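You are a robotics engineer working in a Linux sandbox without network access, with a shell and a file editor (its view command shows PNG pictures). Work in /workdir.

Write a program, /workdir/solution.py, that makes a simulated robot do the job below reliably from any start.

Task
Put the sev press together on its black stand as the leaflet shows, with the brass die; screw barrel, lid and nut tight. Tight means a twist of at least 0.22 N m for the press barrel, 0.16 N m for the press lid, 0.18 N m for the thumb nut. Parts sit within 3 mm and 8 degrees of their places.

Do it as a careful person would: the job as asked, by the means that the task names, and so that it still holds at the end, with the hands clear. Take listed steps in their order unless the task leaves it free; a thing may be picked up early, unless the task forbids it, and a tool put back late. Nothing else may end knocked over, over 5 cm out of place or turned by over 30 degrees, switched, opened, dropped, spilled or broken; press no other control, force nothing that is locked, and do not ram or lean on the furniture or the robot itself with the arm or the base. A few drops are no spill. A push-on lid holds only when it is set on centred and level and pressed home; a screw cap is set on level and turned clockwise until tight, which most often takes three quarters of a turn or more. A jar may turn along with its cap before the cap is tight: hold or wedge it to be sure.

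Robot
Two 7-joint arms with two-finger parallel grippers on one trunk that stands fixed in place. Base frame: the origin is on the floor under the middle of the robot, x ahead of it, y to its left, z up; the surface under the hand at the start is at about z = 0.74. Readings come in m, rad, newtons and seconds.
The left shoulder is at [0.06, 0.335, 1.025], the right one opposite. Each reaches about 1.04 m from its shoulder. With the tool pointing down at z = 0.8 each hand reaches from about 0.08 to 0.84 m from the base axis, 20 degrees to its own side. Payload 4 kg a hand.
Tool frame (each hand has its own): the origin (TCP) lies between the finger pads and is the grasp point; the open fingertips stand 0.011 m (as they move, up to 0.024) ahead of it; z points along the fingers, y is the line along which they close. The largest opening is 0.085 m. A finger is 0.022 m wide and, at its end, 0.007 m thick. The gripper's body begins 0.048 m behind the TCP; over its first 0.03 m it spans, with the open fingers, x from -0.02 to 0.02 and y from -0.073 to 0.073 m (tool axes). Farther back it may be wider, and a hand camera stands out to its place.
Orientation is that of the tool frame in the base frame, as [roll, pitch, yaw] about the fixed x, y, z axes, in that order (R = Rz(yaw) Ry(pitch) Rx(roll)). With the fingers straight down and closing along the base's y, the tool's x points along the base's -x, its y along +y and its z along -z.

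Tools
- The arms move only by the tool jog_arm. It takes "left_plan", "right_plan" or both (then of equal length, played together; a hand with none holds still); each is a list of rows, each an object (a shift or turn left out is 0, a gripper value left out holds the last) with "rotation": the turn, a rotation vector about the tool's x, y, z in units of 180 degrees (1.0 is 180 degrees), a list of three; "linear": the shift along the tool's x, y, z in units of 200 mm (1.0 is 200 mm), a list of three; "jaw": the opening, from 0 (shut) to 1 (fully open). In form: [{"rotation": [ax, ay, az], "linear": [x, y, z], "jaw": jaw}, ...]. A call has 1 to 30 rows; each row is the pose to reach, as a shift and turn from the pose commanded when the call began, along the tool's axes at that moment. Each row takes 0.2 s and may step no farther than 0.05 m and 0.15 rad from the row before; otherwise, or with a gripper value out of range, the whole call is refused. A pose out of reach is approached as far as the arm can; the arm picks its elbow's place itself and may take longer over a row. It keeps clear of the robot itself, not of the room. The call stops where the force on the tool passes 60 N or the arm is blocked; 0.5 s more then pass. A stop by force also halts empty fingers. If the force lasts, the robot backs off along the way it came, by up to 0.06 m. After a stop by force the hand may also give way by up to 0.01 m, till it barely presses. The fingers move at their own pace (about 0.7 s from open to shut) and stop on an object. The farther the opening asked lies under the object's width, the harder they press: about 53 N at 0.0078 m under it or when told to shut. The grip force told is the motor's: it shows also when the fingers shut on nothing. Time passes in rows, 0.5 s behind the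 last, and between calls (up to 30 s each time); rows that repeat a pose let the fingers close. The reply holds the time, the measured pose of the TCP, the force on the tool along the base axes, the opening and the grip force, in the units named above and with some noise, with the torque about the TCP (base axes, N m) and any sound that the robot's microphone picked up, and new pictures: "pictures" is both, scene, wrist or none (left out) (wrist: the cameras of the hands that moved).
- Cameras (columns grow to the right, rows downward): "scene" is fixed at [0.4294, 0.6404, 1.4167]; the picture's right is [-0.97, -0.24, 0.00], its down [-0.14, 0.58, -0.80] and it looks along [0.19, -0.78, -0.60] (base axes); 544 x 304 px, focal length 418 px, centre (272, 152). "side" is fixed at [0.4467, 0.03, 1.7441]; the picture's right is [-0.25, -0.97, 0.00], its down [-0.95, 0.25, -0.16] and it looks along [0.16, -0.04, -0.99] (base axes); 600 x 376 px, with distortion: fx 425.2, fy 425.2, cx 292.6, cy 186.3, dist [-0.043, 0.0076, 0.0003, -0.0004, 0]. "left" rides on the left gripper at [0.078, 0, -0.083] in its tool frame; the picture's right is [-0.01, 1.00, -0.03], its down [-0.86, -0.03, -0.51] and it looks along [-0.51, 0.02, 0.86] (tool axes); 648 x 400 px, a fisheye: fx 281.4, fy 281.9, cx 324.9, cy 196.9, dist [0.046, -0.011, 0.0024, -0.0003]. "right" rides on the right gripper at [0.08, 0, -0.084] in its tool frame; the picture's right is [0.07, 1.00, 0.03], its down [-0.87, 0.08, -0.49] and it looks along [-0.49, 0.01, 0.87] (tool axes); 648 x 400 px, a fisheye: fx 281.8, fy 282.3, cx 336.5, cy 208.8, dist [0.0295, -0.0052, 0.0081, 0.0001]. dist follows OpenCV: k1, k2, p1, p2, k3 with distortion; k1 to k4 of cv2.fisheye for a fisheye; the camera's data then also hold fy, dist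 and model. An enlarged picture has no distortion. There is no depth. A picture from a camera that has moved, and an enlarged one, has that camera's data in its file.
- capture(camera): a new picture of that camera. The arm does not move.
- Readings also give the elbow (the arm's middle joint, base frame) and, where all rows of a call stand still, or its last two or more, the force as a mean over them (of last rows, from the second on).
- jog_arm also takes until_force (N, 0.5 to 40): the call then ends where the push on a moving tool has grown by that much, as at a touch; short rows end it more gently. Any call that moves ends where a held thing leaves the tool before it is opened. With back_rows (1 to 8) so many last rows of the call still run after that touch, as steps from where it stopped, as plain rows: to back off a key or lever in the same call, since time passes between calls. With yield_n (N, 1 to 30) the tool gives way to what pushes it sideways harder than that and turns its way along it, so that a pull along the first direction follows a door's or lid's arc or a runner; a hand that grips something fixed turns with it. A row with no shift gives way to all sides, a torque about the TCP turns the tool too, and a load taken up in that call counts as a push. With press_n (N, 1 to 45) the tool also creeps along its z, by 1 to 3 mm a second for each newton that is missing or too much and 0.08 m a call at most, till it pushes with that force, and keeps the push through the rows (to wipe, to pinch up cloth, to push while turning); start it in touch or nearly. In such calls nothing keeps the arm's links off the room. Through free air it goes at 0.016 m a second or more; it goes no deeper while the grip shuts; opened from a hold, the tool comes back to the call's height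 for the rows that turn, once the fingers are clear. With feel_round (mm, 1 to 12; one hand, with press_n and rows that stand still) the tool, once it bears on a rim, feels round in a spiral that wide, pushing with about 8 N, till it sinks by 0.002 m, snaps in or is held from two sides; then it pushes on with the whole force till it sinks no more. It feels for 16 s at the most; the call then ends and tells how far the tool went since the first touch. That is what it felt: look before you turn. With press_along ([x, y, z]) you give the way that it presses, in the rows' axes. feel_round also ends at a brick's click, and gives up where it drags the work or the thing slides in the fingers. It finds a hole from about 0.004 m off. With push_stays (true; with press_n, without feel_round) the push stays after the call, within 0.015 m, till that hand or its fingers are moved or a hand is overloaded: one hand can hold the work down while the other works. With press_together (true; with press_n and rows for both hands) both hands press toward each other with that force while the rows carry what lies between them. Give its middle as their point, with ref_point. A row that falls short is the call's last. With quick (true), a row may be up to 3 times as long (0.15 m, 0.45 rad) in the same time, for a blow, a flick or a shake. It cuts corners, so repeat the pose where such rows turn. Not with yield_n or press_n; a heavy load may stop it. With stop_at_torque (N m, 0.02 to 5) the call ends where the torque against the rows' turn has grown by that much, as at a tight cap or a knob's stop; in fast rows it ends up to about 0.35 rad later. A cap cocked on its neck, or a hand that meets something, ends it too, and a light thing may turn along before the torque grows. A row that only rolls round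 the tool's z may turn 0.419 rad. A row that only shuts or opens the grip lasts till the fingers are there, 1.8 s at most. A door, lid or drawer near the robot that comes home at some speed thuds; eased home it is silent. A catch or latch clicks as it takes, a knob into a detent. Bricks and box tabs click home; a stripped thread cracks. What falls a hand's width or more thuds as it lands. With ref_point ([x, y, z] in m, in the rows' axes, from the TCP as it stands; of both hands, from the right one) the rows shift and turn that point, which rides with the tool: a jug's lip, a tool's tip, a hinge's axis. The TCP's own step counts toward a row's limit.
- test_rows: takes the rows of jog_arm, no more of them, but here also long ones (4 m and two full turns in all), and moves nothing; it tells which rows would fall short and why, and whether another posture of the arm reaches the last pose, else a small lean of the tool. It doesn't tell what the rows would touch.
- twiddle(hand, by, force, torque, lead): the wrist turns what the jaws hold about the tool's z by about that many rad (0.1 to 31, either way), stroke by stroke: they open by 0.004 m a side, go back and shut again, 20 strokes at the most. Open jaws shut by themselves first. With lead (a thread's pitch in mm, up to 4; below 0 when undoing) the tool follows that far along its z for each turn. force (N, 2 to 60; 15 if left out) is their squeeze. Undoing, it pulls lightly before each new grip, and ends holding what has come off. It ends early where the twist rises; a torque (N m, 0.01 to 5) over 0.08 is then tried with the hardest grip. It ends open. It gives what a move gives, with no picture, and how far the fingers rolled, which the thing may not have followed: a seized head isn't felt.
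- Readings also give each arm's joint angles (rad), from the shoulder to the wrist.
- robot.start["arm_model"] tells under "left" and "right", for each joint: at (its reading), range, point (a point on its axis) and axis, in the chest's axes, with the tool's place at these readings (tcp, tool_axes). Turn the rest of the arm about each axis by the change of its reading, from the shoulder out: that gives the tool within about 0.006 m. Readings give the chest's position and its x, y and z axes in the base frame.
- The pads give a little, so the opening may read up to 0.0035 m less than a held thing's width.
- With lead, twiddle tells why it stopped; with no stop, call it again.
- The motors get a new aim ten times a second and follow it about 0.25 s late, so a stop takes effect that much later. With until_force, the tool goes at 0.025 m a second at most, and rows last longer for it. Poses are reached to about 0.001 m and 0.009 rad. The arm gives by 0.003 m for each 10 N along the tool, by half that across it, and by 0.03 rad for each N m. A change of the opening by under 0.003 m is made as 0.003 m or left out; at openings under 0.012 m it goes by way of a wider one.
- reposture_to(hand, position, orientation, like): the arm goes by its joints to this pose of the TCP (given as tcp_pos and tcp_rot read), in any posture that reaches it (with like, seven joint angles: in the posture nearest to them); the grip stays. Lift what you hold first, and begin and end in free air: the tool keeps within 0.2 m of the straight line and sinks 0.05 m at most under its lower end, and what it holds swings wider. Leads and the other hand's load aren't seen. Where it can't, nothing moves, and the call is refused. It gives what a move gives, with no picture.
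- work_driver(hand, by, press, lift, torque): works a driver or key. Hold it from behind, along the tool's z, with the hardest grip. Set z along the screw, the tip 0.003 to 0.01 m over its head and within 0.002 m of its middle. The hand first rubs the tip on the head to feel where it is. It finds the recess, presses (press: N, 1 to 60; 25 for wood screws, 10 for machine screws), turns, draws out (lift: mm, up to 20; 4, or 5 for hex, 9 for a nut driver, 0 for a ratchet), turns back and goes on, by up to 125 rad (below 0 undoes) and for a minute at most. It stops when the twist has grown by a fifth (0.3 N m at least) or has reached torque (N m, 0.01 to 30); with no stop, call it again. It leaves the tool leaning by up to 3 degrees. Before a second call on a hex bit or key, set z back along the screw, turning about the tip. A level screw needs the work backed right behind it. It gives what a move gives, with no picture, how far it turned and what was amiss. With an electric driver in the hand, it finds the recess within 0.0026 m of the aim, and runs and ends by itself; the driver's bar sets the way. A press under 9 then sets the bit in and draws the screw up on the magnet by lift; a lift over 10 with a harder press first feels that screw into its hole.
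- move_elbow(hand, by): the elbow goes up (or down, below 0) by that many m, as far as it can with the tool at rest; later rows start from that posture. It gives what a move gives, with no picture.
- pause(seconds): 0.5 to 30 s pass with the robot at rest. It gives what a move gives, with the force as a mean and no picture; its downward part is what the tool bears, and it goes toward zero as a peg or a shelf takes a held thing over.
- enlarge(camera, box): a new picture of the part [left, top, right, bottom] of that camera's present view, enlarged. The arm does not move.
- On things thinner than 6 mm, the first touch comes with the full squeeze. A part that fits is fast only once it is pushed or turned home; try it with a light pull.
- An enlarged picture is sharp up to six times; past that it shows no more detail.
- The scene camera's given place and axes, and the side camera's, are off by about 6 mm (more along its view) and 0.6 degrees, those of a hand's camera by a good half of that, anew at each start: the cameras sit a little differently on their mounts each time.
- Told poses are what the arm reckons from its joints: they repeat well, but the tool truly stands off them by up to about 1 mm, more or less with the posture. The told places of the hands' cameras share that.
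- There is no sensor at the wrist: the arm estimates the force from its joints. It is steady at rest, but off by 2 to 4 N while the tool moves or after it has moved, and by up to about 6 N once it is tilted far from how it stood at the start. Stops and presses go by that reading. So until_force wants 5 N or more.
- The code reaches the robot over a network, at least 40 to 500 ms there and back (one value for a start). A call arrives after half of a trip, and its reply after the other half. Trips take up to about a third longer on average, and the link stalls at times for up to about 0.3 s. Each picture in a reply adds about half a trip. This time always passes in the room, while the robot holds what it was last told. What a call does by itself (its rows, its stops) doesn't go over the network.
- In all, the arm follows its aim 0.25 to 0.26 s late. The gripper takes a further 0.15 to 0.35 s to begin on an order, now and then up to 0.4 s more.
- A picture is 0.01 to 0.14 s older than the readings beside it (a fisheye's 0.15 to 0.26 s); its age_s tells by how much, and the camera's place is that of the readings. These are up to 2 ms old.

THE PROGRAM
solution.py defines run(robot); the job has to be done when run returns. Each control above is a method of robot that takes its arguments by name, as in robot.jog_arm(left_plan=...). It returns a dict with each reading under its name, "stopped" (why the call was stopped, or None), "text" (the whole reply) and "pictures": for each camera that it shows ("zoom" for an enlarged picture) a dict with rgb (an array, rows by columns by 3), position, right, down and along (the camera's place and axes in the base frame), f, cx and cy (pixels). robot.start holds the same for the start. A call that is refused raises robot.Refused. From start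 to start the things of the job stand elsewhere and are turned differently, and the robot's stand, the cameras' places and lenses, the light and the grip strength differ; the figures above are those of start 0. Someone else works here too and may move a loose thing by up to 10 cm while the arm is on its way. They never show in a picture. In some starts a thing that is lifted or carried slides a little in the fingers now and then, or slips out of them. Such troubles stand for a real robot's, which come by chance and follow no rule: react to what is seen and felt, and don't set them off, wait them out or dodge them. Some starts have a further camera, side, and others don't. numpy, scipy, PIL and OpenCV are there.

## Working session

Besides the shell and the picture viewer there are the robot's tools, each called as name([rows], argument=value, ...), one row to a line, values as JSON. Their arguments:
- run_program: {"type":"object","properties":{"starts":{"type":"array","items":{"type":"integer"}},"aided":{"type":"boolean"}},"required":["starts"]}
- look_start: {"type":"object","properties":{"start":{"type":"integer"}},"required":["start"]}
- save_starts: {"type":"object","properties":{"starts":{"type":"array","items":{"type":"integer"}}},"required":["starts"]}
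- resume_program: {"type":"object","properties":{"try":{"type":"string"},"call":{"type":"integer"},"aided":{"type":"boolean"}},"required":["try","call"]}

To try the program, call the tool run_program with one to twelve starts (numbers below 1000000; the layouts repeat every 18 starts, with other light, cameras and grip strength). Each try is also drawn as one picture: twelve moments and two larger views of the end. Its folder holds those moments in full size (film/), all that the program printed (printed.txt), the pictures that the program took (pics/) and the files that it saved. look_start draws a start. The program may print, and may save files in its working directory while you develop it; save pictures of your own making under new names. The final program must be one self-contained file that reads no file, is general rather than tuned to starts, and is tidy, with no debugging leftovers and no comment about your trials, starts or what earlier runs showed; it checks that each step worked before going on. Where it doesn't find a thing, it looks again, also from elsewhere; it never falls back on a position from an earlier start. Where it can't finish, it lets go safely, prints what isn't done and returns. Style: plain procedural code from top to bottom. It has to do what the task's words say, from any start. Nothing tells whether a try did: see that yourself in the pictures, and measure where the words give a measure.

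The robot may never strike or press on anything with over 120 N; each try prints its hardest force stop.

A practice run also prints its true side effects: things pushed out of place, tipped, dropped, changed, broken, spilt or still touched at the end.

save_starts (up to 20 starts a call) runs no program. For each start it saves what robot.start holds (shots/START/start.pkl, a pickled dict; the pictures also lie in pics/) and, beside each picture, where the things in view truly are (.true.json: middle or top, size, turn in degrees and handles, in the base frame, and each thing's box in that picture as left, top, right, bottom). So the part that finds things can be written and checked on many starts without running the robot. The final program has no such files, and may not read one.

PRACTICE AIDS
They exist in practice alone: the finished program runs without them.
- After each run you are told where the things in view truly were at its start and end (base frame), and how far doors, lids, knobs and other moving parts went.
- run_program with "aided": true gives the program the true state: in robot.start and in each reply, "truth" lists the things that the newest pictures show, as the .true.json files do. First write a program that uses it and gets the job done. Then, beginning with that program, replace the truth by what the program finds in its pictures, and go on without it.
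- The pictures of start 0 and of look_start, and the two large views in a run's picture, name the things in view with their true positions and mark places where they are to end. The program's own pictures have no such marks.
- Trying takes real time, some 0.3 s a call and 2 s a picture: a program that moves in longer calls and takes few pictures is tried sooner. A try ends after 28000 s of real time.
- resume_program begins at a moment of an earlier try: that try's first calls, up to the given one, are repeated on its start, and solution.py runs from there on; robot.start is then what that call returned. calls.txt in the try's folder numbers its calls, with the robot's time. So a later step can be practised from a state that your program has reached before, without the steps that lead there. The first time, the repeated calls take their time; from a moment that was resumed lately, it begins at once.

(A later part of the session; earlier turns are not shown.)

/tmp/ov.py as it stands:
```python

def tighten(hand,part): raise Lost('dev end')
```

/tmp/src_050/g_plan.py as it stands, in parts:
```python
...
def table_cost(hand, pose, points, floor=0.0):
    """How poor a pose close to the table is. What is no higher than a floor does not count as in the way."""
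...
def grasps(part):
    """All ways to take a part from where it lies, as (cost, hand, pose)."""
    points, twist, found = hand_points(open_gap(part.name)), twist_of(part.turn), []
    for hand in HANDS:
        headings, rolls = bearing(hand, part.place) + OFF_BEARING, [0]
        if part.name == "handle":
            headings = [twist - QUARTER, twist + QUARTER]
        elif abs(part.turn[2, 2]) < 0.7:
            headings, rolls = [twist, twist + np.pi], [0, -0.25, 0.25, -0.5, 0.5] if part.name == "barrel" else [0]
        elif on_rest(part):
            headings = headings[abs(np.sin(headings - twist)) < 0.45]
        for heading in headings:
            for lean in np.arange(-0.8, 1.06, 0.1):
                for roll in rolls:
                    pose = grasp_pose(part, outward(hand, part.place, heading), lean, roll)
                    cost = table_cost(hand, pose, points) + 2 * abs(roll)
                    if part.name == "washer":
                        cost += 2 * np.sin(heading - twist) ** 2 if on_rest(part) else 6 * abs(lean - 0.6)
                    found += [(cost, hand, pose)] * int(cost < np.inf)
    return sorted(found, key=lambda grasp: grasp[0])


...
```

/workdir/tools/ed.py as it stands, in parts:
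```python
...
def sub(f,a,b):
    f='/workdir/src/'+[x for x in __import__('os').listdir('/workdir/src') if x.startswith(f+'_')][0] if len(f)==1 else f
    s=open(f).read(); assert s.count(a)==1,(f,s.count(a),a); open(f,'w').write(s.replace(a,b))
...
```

```bash
cd /workdir && cat src/a_motion.py
```

```text
"""Puts the sev press together on its stand, working from the pictures of the two hand cameras."""
from contextlib import suppress
from itertools import product
from types import SimpleNamespace

import cv2
import numpy as np
from scipy import ndimage
from scipy.optimize import least_squares
from scipy.spatial import cKDTree
from scipy.spatial.transform import Rotation

UP = np.array([0.0, 0.0, 1.0])
LEVEL = np.eye(3)
QUARTER = np.pi / 2
HANDS = ("left", "right")
OTHER = {"left": "right", "right": "left"}
SIDE = {"left": 1.0, "right": -1.0}
FULL_GAP = 0.085
UPPER_ARM, FOREARM = 0.42, 0.315
WRIST_BACK = 0.31      # from the TCP back to the wrist joint
ARM_REACH = 0.722      # from the shoulder to the wrist joint, with a reserve
ARM_FOLDED = 0.4       # with the wrist joint nearer than this, the elbow swings out

S = SimpleNamespace()  # the robot, its last readings and all that has been found out so far


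class Trouble(Exception):
    """A step did not go as planned, and may be tried again."""


class Lost(Exception):
    """The job can't go on."""


# ---------------------------------------------------------------- poses and moves
# A pose is [x, y, z, heading, lean, roll]. The camera stands on the side of the heading, and the
# fingers swing toward that side by the lean. With no roll they close along a level line.

def wrap(angle):
    return (angle + np.pi) % (2 * np.pi) - np.pi


def toward(heading):
    return np.array([np.cos(heading), np.sin(heading), 0.0])


def spin(angle):
    return Rotation.from_rotvec(UP * angle).as_matrix()


def tilted(angle):
    return Rotation.from_rotvec([0, angle, 0]).as_matrix()


def axes(heading, lean, roll=0.0):
    return Rotation.from_euler("ZXY", [heading, roll, -lean]).as_matrix() * [1, -1, -1]


def apart(one, other):
    return np.hypot(one[0] - other[0], one[1] - other[1])


def shifted(pose, by):
    return np.r_[pose[:3] + by, pose[3:]]


def swung(pose, centre, angle):
    """A pose turned about the upright line through a centre."""
    return np.r_[centre + spin(angle) @ (pose[:3] - centre), pose[3] + angle, pose[4:]]


def bearing(hand, point):
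    return np.arctan2(point[1] - S.shoulder[hand][1], point[0] - S.shoulder[hand][0])


def outward(hand, point, heading):
    """A heading, counted so that the wrist never turns through its stop."""
    return bearing(hand, point) + wrap(heading - bearing(hand, point))


def tool(hand):
    """The measured place and axes of a tool."""
    turn = Rotation.from_euler("xyz", S.read[hand + "_tcp_rot"])
    return np.array(S.read[hand + "_tcp_pos"]), turn.as_matrix()


def pose_of(hand):
    """The pose that a hand was last sent to."""
    place, turn = S.aim[hand]
    heading, roll, back = Rotation.from_matrix(turn * [1, -1, -1]).as_euler("ZXY")
    return np.r_[place, outward(hand, place, heading), -back, roll]


def call(name, **arguments):
    reply = getattr(S.robot, name)(**arguments)
    if "left_tcp_pos" in reply:
        S.read = reply
    return reply


def steps(start, poses, step=0.045, turn=0.14):
    """Cuts the way through some poses into pieces that are short enough for rows."""
    out = []
    for pose in poses:
        change = pose - start
        angle = np.linalg.norm(change[3:]) * (1 + max(abs(start[5]), abs(pose[5])) / 2)
        count = int(max(np.linalg.norm(change[:3]) / step, angle / turn) - 1e-6) + 1
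        out += [start + change * (k + 1) / count for k in range(count)]
        start = pose
    return out


def rows_for(hand, poses, gap=None):
    place, turn = S.aim[hand]
    rows = []
    for pose in poses:
        rotation = Rotation.from_matrix(turn.T @ axes(*pose[3:])).as_rotvec()
        rows.append({"linear": (turn.T @ (pose[:3] - place) / 0.2).tolist(), "rotation": (rotation / np.pi).tolist()})
        if gap is not None:
            rows[-1]["jaw"] = float(np.clip(gap / FULL_GAP, 0, 1))
    return rows


def arm_at(hand, joints):
    """For some joint angles: the tool's place and axes, and a point on each joint's axis and its direction."""
    model, shift, turn, points, lines = S.arms[hand], S.chest, LEVEL, [], []
    swings = Rotation.from_rotvec((joints - model["at"])[:, None] * model["axis"]).as_matrix()
    for point, line, swing in zip(model["point"], model["axis"], swings):
        points.append(shift + turn @ point)
        lines.append(turn @ line)
        shift, turn = points[-1] - turn @ swing @ point, turn @ swing
    return shift + turn @ model["tcp"], turn @ np.transpose(model["tool_axes"]), np.array(points), np.array(lines)


def off_walls(points):
    return np.minimum(points[..., 1] - S.walls[0], S.walls[1] - points[..., 1])


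def safe_rows(hand, poses):
    """How many poses an arm can go through before its elbow nears a wall, its joints moving no more than they must."""
    joints, (low, high) = np.array(S.read[hand + "_joint angles"]), np.transpose(S.arms[hand]["range"])
    low, high = np.minimum(low + 0.15, joints), np.maximum(high - 0.15, joints)
    least = min(off_walls(arm_at(hand, joints)[2][3]) - 0.002, 0.085)
    for count, pose in enumerate(poses):
        for share in (3, 2, 1, 1):
            place, turn, points, lines = arm_at(hand, joints)
            miss = np.r_[pose[:3] - place, Rotation.from_matrix(axes(*pose[3:]) @ turn.T).as_rotvec()]
            effect = np.hstack([np.cross(lines, place - points), lines])
            joints += effect @ np.linalg.solve(effect.T @ effect + 1e-4 * np.eye(6), miss / share)
        swerve = min(0.6 * abs(joints - np.clip(joints, low, high)).max(), 0.11)   # to spare a joint its stop
        if off_walls(points[3]) - swerve < least:
            return count
    return np.inf


def raise_elbow(hand):
    with suppress(S.robot.Refused):
        call("move_elbow", hand=hand, by=0.3)


def play(ways, gap=None, **options):
    """Plays lists of row poses, one for each hand that moves, and ends at the first stop."""
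    count, last = max(len(way) for way in ways.values()), 0
    while last < count:
        first, last = last, min(last + 30, count)
        for hand, way in ways.items():
            if safe_rows(hand, way[first:first + 3]) < 3:
                note("   >> elbow guard", hand, np.array(S.read[hand + "_elbow"]), S.walls)
                raise_elbow(hand)
            last = min(last, first + safe_rows(hand, way[first:last]))
            if last == first:
                raise Trouble(f"the {hand} elbow would come too near a wall")
        parts = {hand: [way[min(k, len(way) - 1)] for k in range(first, last)] for hand, way in ways.items()}
        plans = {hand + "_plan": rows_for(hand, part, gap) for hand, part in parts.items()}
        reply = call("jog_arm", **plans, **{**options, **({"pictures": "none"} if last < count else {})})
        for hand, part in parts.items():
            S.aim[hand] = (part[-1][:3], axes(*part[-1][3:]))
            if reply["stopped"] or "press_n" in options or f"{hand} hand out of reach" in reply["text"]:
                S.aim[hand] = tool(hand)
        if "left the tool" in str(reply["stopped"]):
            S.holds.clear()
            raise Trouble("a part has slipped out of the fingers")
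        if reply["stopped"]:
            break
    return reply


def move(hand, *poses, gap=None, step=0.045, turn=0.14, **options):
    return play({hand: steps(pose_of(hand), poses, step, turn)}, gap, **options)


def can_follow(hand, poses):
    chosen = [poses[k] for k in np.unique(np.linspace(0, len(poses) - 1, 30).astype(int))]
    try:
        text = call("test_rows", **{hand + "_plan": rows_for(hand, chosen)})["text"]
    except S.robot.Refused:
        return False
    note("test", text[:150])
    return "every row is in reach" in text and safe_rows(hand, poses) >= len(poses)


def gap_of(hand):
    return S.read[hand + "_finger_gap"]


def force_of(hand):
    return S.read[hand + "_grip_force"]


def grip(hand, gap):
    call("jog_arm", **{hand + "_plan": [{"jaw": float(np.clip(gap / FULL_GAP, 0, 1))}]})
    return gap_of(hand)


def stretch(hand, pose):
    """How far the wrist joint is from the shoulder."""
    return np.linalg.norm(pose[:3] - axes(*pose[3:])[:, 2] * WRIST_BACK - S.shoulder[hand])


def strain(hand, pose):
    """How awkward a pose is for an arm with its elbow up; infinite where it can't be had."""
    turn = axes(*pose[3:])
    wrist = pose[:3] - turn[:, 2] * WRIST_BACK
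    length = stretch(hand, pose)
    if not ARM_FOLDED - 0.07 < length <= ARM_REACH:
        return np.inf
    slope = (np.arcsin((wrist - S.shoulder[hand])[2] / length)
             - np.arccos((length ** 2 + FOREARM ** 2 - UPPER_ARM ** 2) / (2 * length * FOREARM)))
    forearm = (toward(bearing(hand, wrist)) * np.cos(slope) + UP * np.sin(slope)) @ turn
    bend, roll = np.arccos(forearm[2]), np.arctan2(forearm[1], forearm[0])
    if bend > 1.9 or abs(roll) > 2.7:
        return np.inf
    return 15 * max(length - 0.69, ARM_FOLDED + 0.02 - length, 0) + 3 * max(0.35 - bend, 0) + 0.12 * roll ** 2


def within_reach(hand, pose):
    """The pose, shifted toward the shoulder or away from it as far as needed."""
    pose = pose.copy()
    for _ in range(20):
        length = stretch(hand, pose)
        excess = length - np.clip(length, ARM_FOLDED - 0.07, ARM_REACH)
        if excess == 0:
            break
        pose[:3] -= (excess + 0.0005 * np.sign(excess)) * toward(bearing(hand, pose))
    return pose


def begin(robot):
    S.robot, S.read = robot, robot.start
    S.chest, S.arms = np.array(robot.start["chest position"]), robot.start["arm_model"]
    S.shoulder = {hand: S.chest + S.arms[hand]["point"][1] for hand in HANDS}
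    S.aim = {hand: tool(hand) for hand in HANDS}
    S.mount = {hand: np.zeros(6) for hand in HANDS}
    S.wide, S.table_tone, S.axis, S.lying, S.holds = {}, {}, {}, {}, {}
    S.built, S.tried, S.missed, S.stuck, S.hemmed, S.doubts = [], [], [], [], [], []
    S.decoys = {name: [] for name in PARTS}
    S.mishaps = 0
    S.handle = 0.0
    S.table = 0.74
    S.middle = 0.1
    S.walls = GRID[0, [0, -1], 1]
    S.room = np.ones((*GRID.shape[:2], 1))


def rest_pose(hand):
    return np.array([0.46, S.middle + SIDE[hand] * 0.29, 1.06, 0, 0.3, 0])


def straighten(hand):
    """Brings an arm to rest by its joints, with the elbow up and a little inward."""
    pose, side = rest_pose(hand), SIDE[hand]
    for swivel in (1.2, 1.1, 1.3, 0.8, 0.4):
        with suppress(S.robot.Refused):
            call("reposture_to", hand=hand, position=pose[:3].tolist(),
                 orientation=Rotation.from_matrix(axes(*pose[3:])).as_euler("xyz").tolist(),
                 like=[-swivel * side, 0.2, -swivel * side, 1.8, 0.2 * side, 1.05, 0])
            S.aim[hand] = (pose[:3], axes(*pose[3:]))
            note("straighten", hand, swivel, S.read[hand + "_elbow"])
            return


def elbow_out(hand):
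    """How far an elbow has swung outward from the upright plane through the shoulder and the wrist."""
    place, turn = tool(hand)
    out = toward(bearing(hand, place - turn[:, 2] * WRIST_BACK) + SIDE[hand] * QUARTER)
    return (S.read[hand + "_elbow"] - S.shoulder[hand]) @ out
```

```bash
cd /workdir && grep -E "plan|drawn|TROUBLE|first|load|snatch" runs/052_start248/log.txt | cut -c1-220 | head -40; for s in 248 230 212 247 243; do echo == $s; grep -E "plan barrel|drawn|TROUBLE|snatch barrel" runs/051_start$s/log.txt | cut -c1-220 | head -12; done
```

```text
c231 v11 t508 snatch barrel left [0.92 0.13 0.78 1.32 0 -0.6] 0.0519 0.0178
c239 v11 t527 drawn [-67.48 19.75 -0.27] None 0.0523 0.1 [-1.6, -0.6, 0.8]
c254 v21 t582 snatch barrel left [0.85 0.15 0.78 1.29 -0.2 -0.6] 0.0519 0.0323
c262 v21 t601 drawn [-67.62 19.46 0.29] None 0.0523 0.4 [-2.0, 1.0, 1.2]
c277 v31 t659 plan barrel True left 2.505 [0.79 0.19 0.78 1.26 -0.6 -0.5] [0.67 -0.03 0.94 -1.76 1.02 0] 0.0542
c291 v33 t679   first 0.822 [-0.3624 0.2148 -0.666] 0.0135 0.0503 68.9
c293 v33 t681 TROUBLE a part has slipped out of the fingers
c317 v45 t758 plan barrel True left 2.781 [0.82 0.17 0.78 1.21 -0.5 -0.5] [0.67 -0.03 0.94 -1.76 1.12 0] 0.0633
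c336 v49 t785   first 0.5643 [0.2343 -0.1055 -1.114] 0.0029 0.0507 69.2
c338 v49 t787 TROUBLE a part has slipped out of the fingers
c362 v61 t861 TROUBLE there is no way to take the barrel
== 248
c178 v85 t402 snatch barrel left [0.89 0.17 0.78 -1.57 0 0.6] 0.0519 0.0267
c185 v85 t419 drawn [-68.72 -0.18 0.3] None 0.0523 0.3 [-0.9, -0.4, 0.8]
c199 v95 t473 plan barrel True left 2.313 [0.82 0.2 0.77 1.54 -0.7 -0.25] [0.67 -0.04 0.94 -1.76 0.92 0] 0.025
c215 v97 t498 TROUBLE a part has slipped out of the fingers
c239 v109 t576 snatch barrel left [0.7941 0.0589 0.777 0.4009 0.2 -0.6] 0.0519 0.0282
c247 v109 t595 drawn [-27.25 64.21 -0.2] None 0.0523 0.2 [-1.5, 0.0, 2.1]
c261 v119 t646 plan barrel True left 3.557 [0.7912 0.1246 0.7682 0.3748 -0 -0.25] [0.66 -0.05 0.93 0.64 1.62 0] 0.0531
== 230
c177 v85 t396 snatch barrel left [0.89 0.17 0.78 -1.57 0 0.6] 0.0519 0.0233
c184 v85 t414 drawn [-69.71 1.04 0.82] None 0.0525 0 [0.7, -1.4, 1.1]
c198 v95 t467 plan barrel True left 2.268 [0.83 0.19 0.77 1.55 -0.7 -0.25] [0.67 -0.04 0.94 -1.77 0.92 0] 0.0271
== 212
c97 v52 t247 TROUBLE the die is no longer where it was
c232 v100 t507 snatch barrel left [0.89 0.17 0.78 -1.56 0 0.6] 0.052 0.0212
c239 v100 t524 drawn [-70.02 -0.5 -0.24] None 0.0524 0 [1.4, 1.1, -1.5]
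c253 v110 t579 plan barrel True left 2.32 [0.82 0.2 0.78 1.55 -0.7 -0.5] [0.67 -0.03 0.94 -1.76 0.92 0] 0.042
== 247
c77 v41 t203 TROUBLE a part has slipped out of the fingers
c209 v89 t474 plan barrel True left 2.82 [0.6501 0.2114 0.7765 0.1507 -0.4 -0.5] [0.68 0.1 0.94 -1.78 1.22 0] 0.0297
== 243
c144 v73 t343 plan barrel True left 2.261 [0.7517 0.281 0.7762 1.158 -0.7 -0.5] [0.68 0.07 0.94 -1.82 0.92 0] 0.0546
```

```bash
cd /workdir && python - <<'E'
exec(open('tools/ed.py').read())
sub('g','cost = table_cost(hand, pose, points) + 2 * abs(roll)\n','cost = table_cost(hand, pose, points) + 8 * roll ** 2\n')
E
grep -n "8 \* roll" src/g_plan.py; ./mk.sh exp/log.py /tmp/ov.py
```

```text
134:                    cost = table_cost(hand, pose, points) + 8 * roll ** 2
```

run_program(starts=[243,225,212,247], aided=true)

```text
start 243: the program ran to its end; ended at 410 s after 187 calls; force stops 0; side effects: none; picture: runs/053_start243/film.png
truly, at the start (base frame, m): fine sev die middle [0.535, 0.027, 0.741], turned -29.0 degrees; sealing ring middle [0.551, 0.105, 0.739], turned -134.0 degrees; press plunger middle [0.531, -0.229, 0.813], turned -27.0 degrees; rubber buffer middle [0.604, -0.125, 0.742], turned -72.0 degrees; press handle middle [0.698, -0.271, 0.744], turned 147.0 degrees; steel washer middle [0.487, -0.363, 0.75], turned 140.0 degrees; press barrel middle [0.749, 0.254, 0.764], turned 66.0 degrees; press lid middle [0.782, 0.118, 0.744], turned 161.0 degrees; thumb nut middle [0.627, 0.18, 0.741], turned 124.0 degrees; star die middle [0.557, 0.255, 0.741], turned -87.0 degrees; ribbon die middle [0.615, 0.343, 0.741], turned -106.0 degrees; wide spacer middle [0.55, 0.462, 0.747], turned -138.0 degrees; narrow spacer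 middle [0.652, 0.443, 0.741], turned -103.0 degrees; washer rest middle [0.491, -0.363, 0.742], turned -61.0 degrees; knurled nut middle [0.72, 0.461, 0.741], turned -127.0 degrees
truly, at the end (base frame, m): fine sev die middle [0.676, 0.055, 0.82], turned -34.0 degrees; sealing ring middle [0.676, 0.056, 0.821], turned -123.0 degrees; press plunger middle [0.531, -0.229, 0.813], turned -27.0 degrees; rubber buffer middle [0.604, -0.125, 0.742], turned -72.0 degrees; press handle middle [0.698, -0.271, 0.744], turned 147.0 degrees; steel washer middle [0.487, -0.363, 0.75], turned 140.0 degrees; press barrel middle [0.676, 0.056, 0.873], turned 89.0 degrees; press lid middle [0.782, 0.118, 0.744], turned 161.0 degrees; thumb nut middle [0.627, 0.18, 0.741], turned 124.0 degrees; wide spacer middle [0.55, 0.462, 0.747], turned -138.0 degrees; washer rest middle [0.491, -0.363, 0.742], turned -61.0 degrees; star die middle [0.557, 0.255, 0.741], turned -87.0 degrees; ribbon die middle [0.615, 0.343, 0.741], turned -106.0 degrees; narrow spacer middle [0.652, 0.443, 0.741], turned -103.0 degrees; end collar middle [0.559, 0.569, 0.739], turned -138.0 degrees; narrow spacer middle [0.62, 0.553, 0.741], turned -37.0 degrees
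Not done: barrel, plunger, lid, buffer, handle, washer, nut (dev end).

start 225: the program ran to its end; ended at 471 s after 193 calls; force stops 0; side effects: none; picture: runs/053_start225/film.png
truly, at the start (base frame, m): fine sev die middle [0.535, 0.027, 0.741], turned -29.0 degrees; sealing ring middle [0.551, 0.105, 0.739], turned -134.0 degrees; press plunger middle [0.531, -0.228, 0.813], turned -27.0 degrees; rubber buffer middle [0.604, -0.125, 0.742], turned -72.0 degrees; press handle middle [0.698, -0.271, 0.744], turned 147.0 degrees; steel washer middle [0.487, -0.363, 0.75], turned 140.0 degrees; press barrel middle [0.75, 0.258, 0.764], turned 66.0 degrees; press lid middle [0.782, 0.118, 0.744], turned 161.0 degrees; thumb nut middle [0.627, 0.181, 0.741], turned 124.0 degrees; star die middle [0.557, 0.255, 0.741], turned -87.0 degrees; ribbon die middle [0.615, 0.343, 0.741], turned -106.0 degrees; wide spacer middle [0.549, 0.462, 0.747], turned -138.0 degrees; washer rest middle [0.491, -0.363, 0.742], turned -61.0 degrees; narrow spacer middle [0.651, 0.443, 0.741], turned -103.0 degrees; knurled nut middle [0.72, 0.461, 0.741], turned -127.0 degrees
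truly, at the end (base frame, m): fine sev die middle [0.676, 0.056, 0.82], turned -33.0 degrees; sealing ring middle [0.676, 0.056, 0.821], turned -123.0 degrees; press plunger middle [0.531, -0.228, 0.813], turned -27.0 degrees; rubber buffer middle [0.604, -0.125, 0.742], turned -72.0 degrees; press handle middle [0.698, -0.271, 0.744], turned 147.0 degrees; steel washer middle [0.487, -0.363, 0.75], turned 140.0 degrees; press barrel middle [0.676, 0.056, 0.873], turned 89.0 degrees; press lid middle [0.782, 0.118, 0.744], turned 161.0 degrees; thumb nut middle [0.627, 0.181, 0.741], turned 124.0 degrees; wide spacer middle [0.549, 0.462, 0.747], turned -138.0 degrees; washer rest middle [0.491, -0.363, 0.742], turned -61.0 degrees; star die middle [0.557, 0.255, 0.741], turned -87.0 degrees; ribbon die middle [0.615, 0.343, 0.741], turned -106.0 degrees; narrow spacer middle [0.651, 0.443, 0.741], turned -103.0 degrees; end collar middle [0.559, 0.569, 0.739], turned -138.0 degrees; narrow spacer middle [0.62, 0.553, 0.741], turned -37.0 degrees
Not done: barrel, plunger, lid, buffer, handle, washer, nut (dev end).

start 212: the program ran to its end; ended at 523 s after 239 calls; force stops 0; side effects: none; picture: runs/053_start212/film.png
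truly, at the start (base frame, m): fine sev die middle [0.662, 0.099, 0.74], turned -148.0 degrees; sealing ring middle [0.741, -0.191, 0.738], turned -67.0 degrees; press plunger middle [0.564, -0.359, 0.812], turned 56.0 degrees; rubber buffer middle [0.62, -0.164, 0.741], turned 56.0 degrees; press handle middle [0.524, -0.151, 0.743], turned 127.0 degrees; steel washer middle [0.464, 0.068, 0.749], turned -117.0 degrees; press barrel middle [0.894, 0.173, 0.763], turned 91.0 degrees; press lid middle [0.64, -0.272, 0.743], turned -9.0 degrees; thumb nut middle [0.739, -0.081, 0.74], turned -10.0 degrees; star die middle [0.55, 0.145, 0.74], turned -78.0 degrees; ribbon die middle [0.563, 0.277, 0.74], turned -109.0 degrees; washer rest middle [0.464, 0.068, 0.741], turned -118.0 degrees; wide spacer middle [0.605, 0.337, 0.746], turned -81.0 degrees; narrow spacer middle [0.638, 0.388, 0.74], turned -95.0 degrees; end collar middle [0.593, 0.426, 0.738], turned -71.0 degrees; narrow spacer middle [0.722, 0.377, 0.74], turned -104.0 degrees
truly, at the end (base frame, m): fine sev die middle [0.665, -0.047, 0.819], turned -159.0 degrees; sealing ring middle [0.664, -0.047, 0.82], turned -86.0 degrees; press plunger middle [0.564, -0.359, 0.812], turned 56.0 degrees; rubber buffer middle [0.62, -0.164, 0.741], turned 56.0 degrees; press handle middle [0.524, -0.151, 0.743], turned 127.0 degrees; steel washer middle [0.464, 0.068, 0.749], turned -117.0 degrees; press barrel middle [0.664, -0.047, 0.872], turned -144.0 degrees; press lid middle [0.64, -0.272, 0.743], turned -9.0 degrees; thumb nut middle [0.363, -0.137, 0.74], turned -90.0 degrees; ribbon die middle [0.563, 0.277, 0.74], turned -109.0 degrees; star die middle [0.55, 0.145, 0.74], turned -78.0 degrees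; wide spacer middle [0.605, 0.337, 0.746], turned -81.0 degrees; washer rest middle [0.464, 0.068, 0.741], turned -118.0 degrees; narrow spacer middle [0.638, 0.388, 0.74], turned -95.0 degrees; end collar middle [0.593, 0.426, 0.738], turned -71.0 degrees; end collar middle [0.547, 0.496, 0.738], turned -143.0 degrees
Not done: barrel, plunger, lid, buffer, handle, washer, nut (dev end).

start 247: the program ran to its end; ended at 422 s after 191 calls; force stops 0; side effects: none; picture: runs/053_start247/film.png
truly, at the start (base frame, m): fine sev die middle [0.639, 0.427, 0.741], turned 179.0 degrees; sealing ring middle [0.771, 0.222, 0.739], turned -163.0 degrees; press plunger middle [0.671, -0.201, 0.813], turned 112.0 degrees; rubber buffer middle [0.456, 0.081, 0.742], turned -95.0 degrees; press handle middle [0.76, -0.058, 0.744], turned -69.0 degrees; steel washer middle [0.479, -0.059, 0.75], turned -125.0 degrees; press barrel middle [0.628, 0.199, 0.764], turned 9.0 degrees; press lid middle [0.639, -0.023, 0.744], turned 29.0 degrees; thumb nut middle [0.646, -0.146, 0.741], turned 57.0 degrees; washer rest middle [0.481, -0.06, 0.742], turned -136.0 degrees; star die middle [0.523, 0.281, 0.741], turned -72.0 degrees; ribbon die middle [0.584, 0.342, 0.741], turned -102.0 degrees; wide spacer middle [0.508, 0.459, 0.747], turned -38.0 degrees; narrow spacer middle [0.569, 0.494, 0.741], turned -53.0 degrees; end collar middle [0.516, 0.554, 0.739], turned -104.0 degrees; narrow spacer middle [0.586, 0.549, 0.741], turned -39.0 degrees
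truly, at the end (base frame, m): fine sev die middle [0.673, 0.083, 0.82], turned 158.0 degrees; sealing ring middle [0.672, 0.083, 0.821], turned 125.0 degrees; press plunger middle [0.671, -0.201, 0.813], turned 112.0 degrees; rubber buffer middle [0.456, 0.081, 0.742], turned -95.0 degrees; press handle middle [0.76, -0.058, 0.744], turned -69.0 degrees; steel washer middle [0.479, -0.059, 0.75], turned -125.0 degrees; press barrel middle [0.672, 0.083, 0.873], turned 91.0 degrees; press lid middle [0.639, -0.023, 0.744], turned 29.0 degrees; thumb nut middle [0.646, -0.146, 0.741], turned 57.0 degrees; wide spacer middle [0.508, 0.459, 0.747], turned -38.0 degrees; star die middle [0.523, 0.281, 0.741], turned -72.0 degrees; ribbon die middle [0.584, 0.342, 0.741], turned -102.0 degrees; washer rest middle [0.481, -0.06, 0.742], turned -136.0 degrees; narrow spacer middle [0.569, 0.494, 0.741], turned -53.0 degrees; end collar middle [0.516, 0.554, 0.739], turned -104.0 degrees; narrow spacer middle [0.586, 0.549, 0.741], turned -39.0 degrees
Not done: barrel, plunger, lid, buffer, handle, washer, nut (dev end).
```

```bash
cd /workdir; for s in 243 225 212 247; do echo == $s; grep -E "plan barrel|drawn|TROUBLE|snatch barrel|ELBOW|>>" runs/053_start$s/log.txt | cut -c1-220 | head -12; done
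```

```text
== 243
c144 v73 t336 plan barrel True left 2.349 [0.7567 0.2765 0.7689 1.155 -0.4 -0.25] [0.67 0.05 0.94 0.98 1.22 0] 0.0757
c150 v73 t345 plan barrel True left 2.353 [0.7567 0.2765 0.7689 1.155 -0.4 -0.25] [0.68 0.06 0.94 -1.82 1.22 0] 0.0414
== 225
c150 v73 t384 plan barrel True left 2.337 [0.758 0.2806 0.7698 1.157 -0.4 -0.25] [0.67 0.05 0.94 0.98 1.22 0] 0.0398
c156 v73 t394 plan barrel True left 2.345 [0.758 0.2806 0.7698 1.157 -0.4 -0.25] [0.68 0.06 0.94 -1.82 1.22 0] 0.0386
== 212
c179 v85 t391 snatch barrel left [0.89 0.17 0.78 -1.56 0 0.6] 0.052 0.0211
c186 v85 t408 drawn [-68.9 -1.32 0.65] None 0.0524 1.5 [1.9, -1.0, -1.0]
c200 v95 t460 plan barrel True left 2.438 [0.83 0.2 0.77 -1.61 0.6 0.25] [0.66 -0.05 0.94 -2.96 -1.02 0] 0.0635
== 247
c153 v73 t353 plan barrel True left 3.409 [0.6503 0.2051 0.7701 0.148 -0.3 -0.25] [0.67 0.09 0.94 -1.78 1.33 0] 0.0186
```

```bash
cd /workdir && python tools/final.py && cp solution.py /tmp/solution_054.py && rm -rf /tmp/src_054 && cp -r src /tmp/src_054; awk 'length>120' solution.py
```

```text
attrs never read set()
lines 2046 longest 120 over 130: 0 over 120: 0
```

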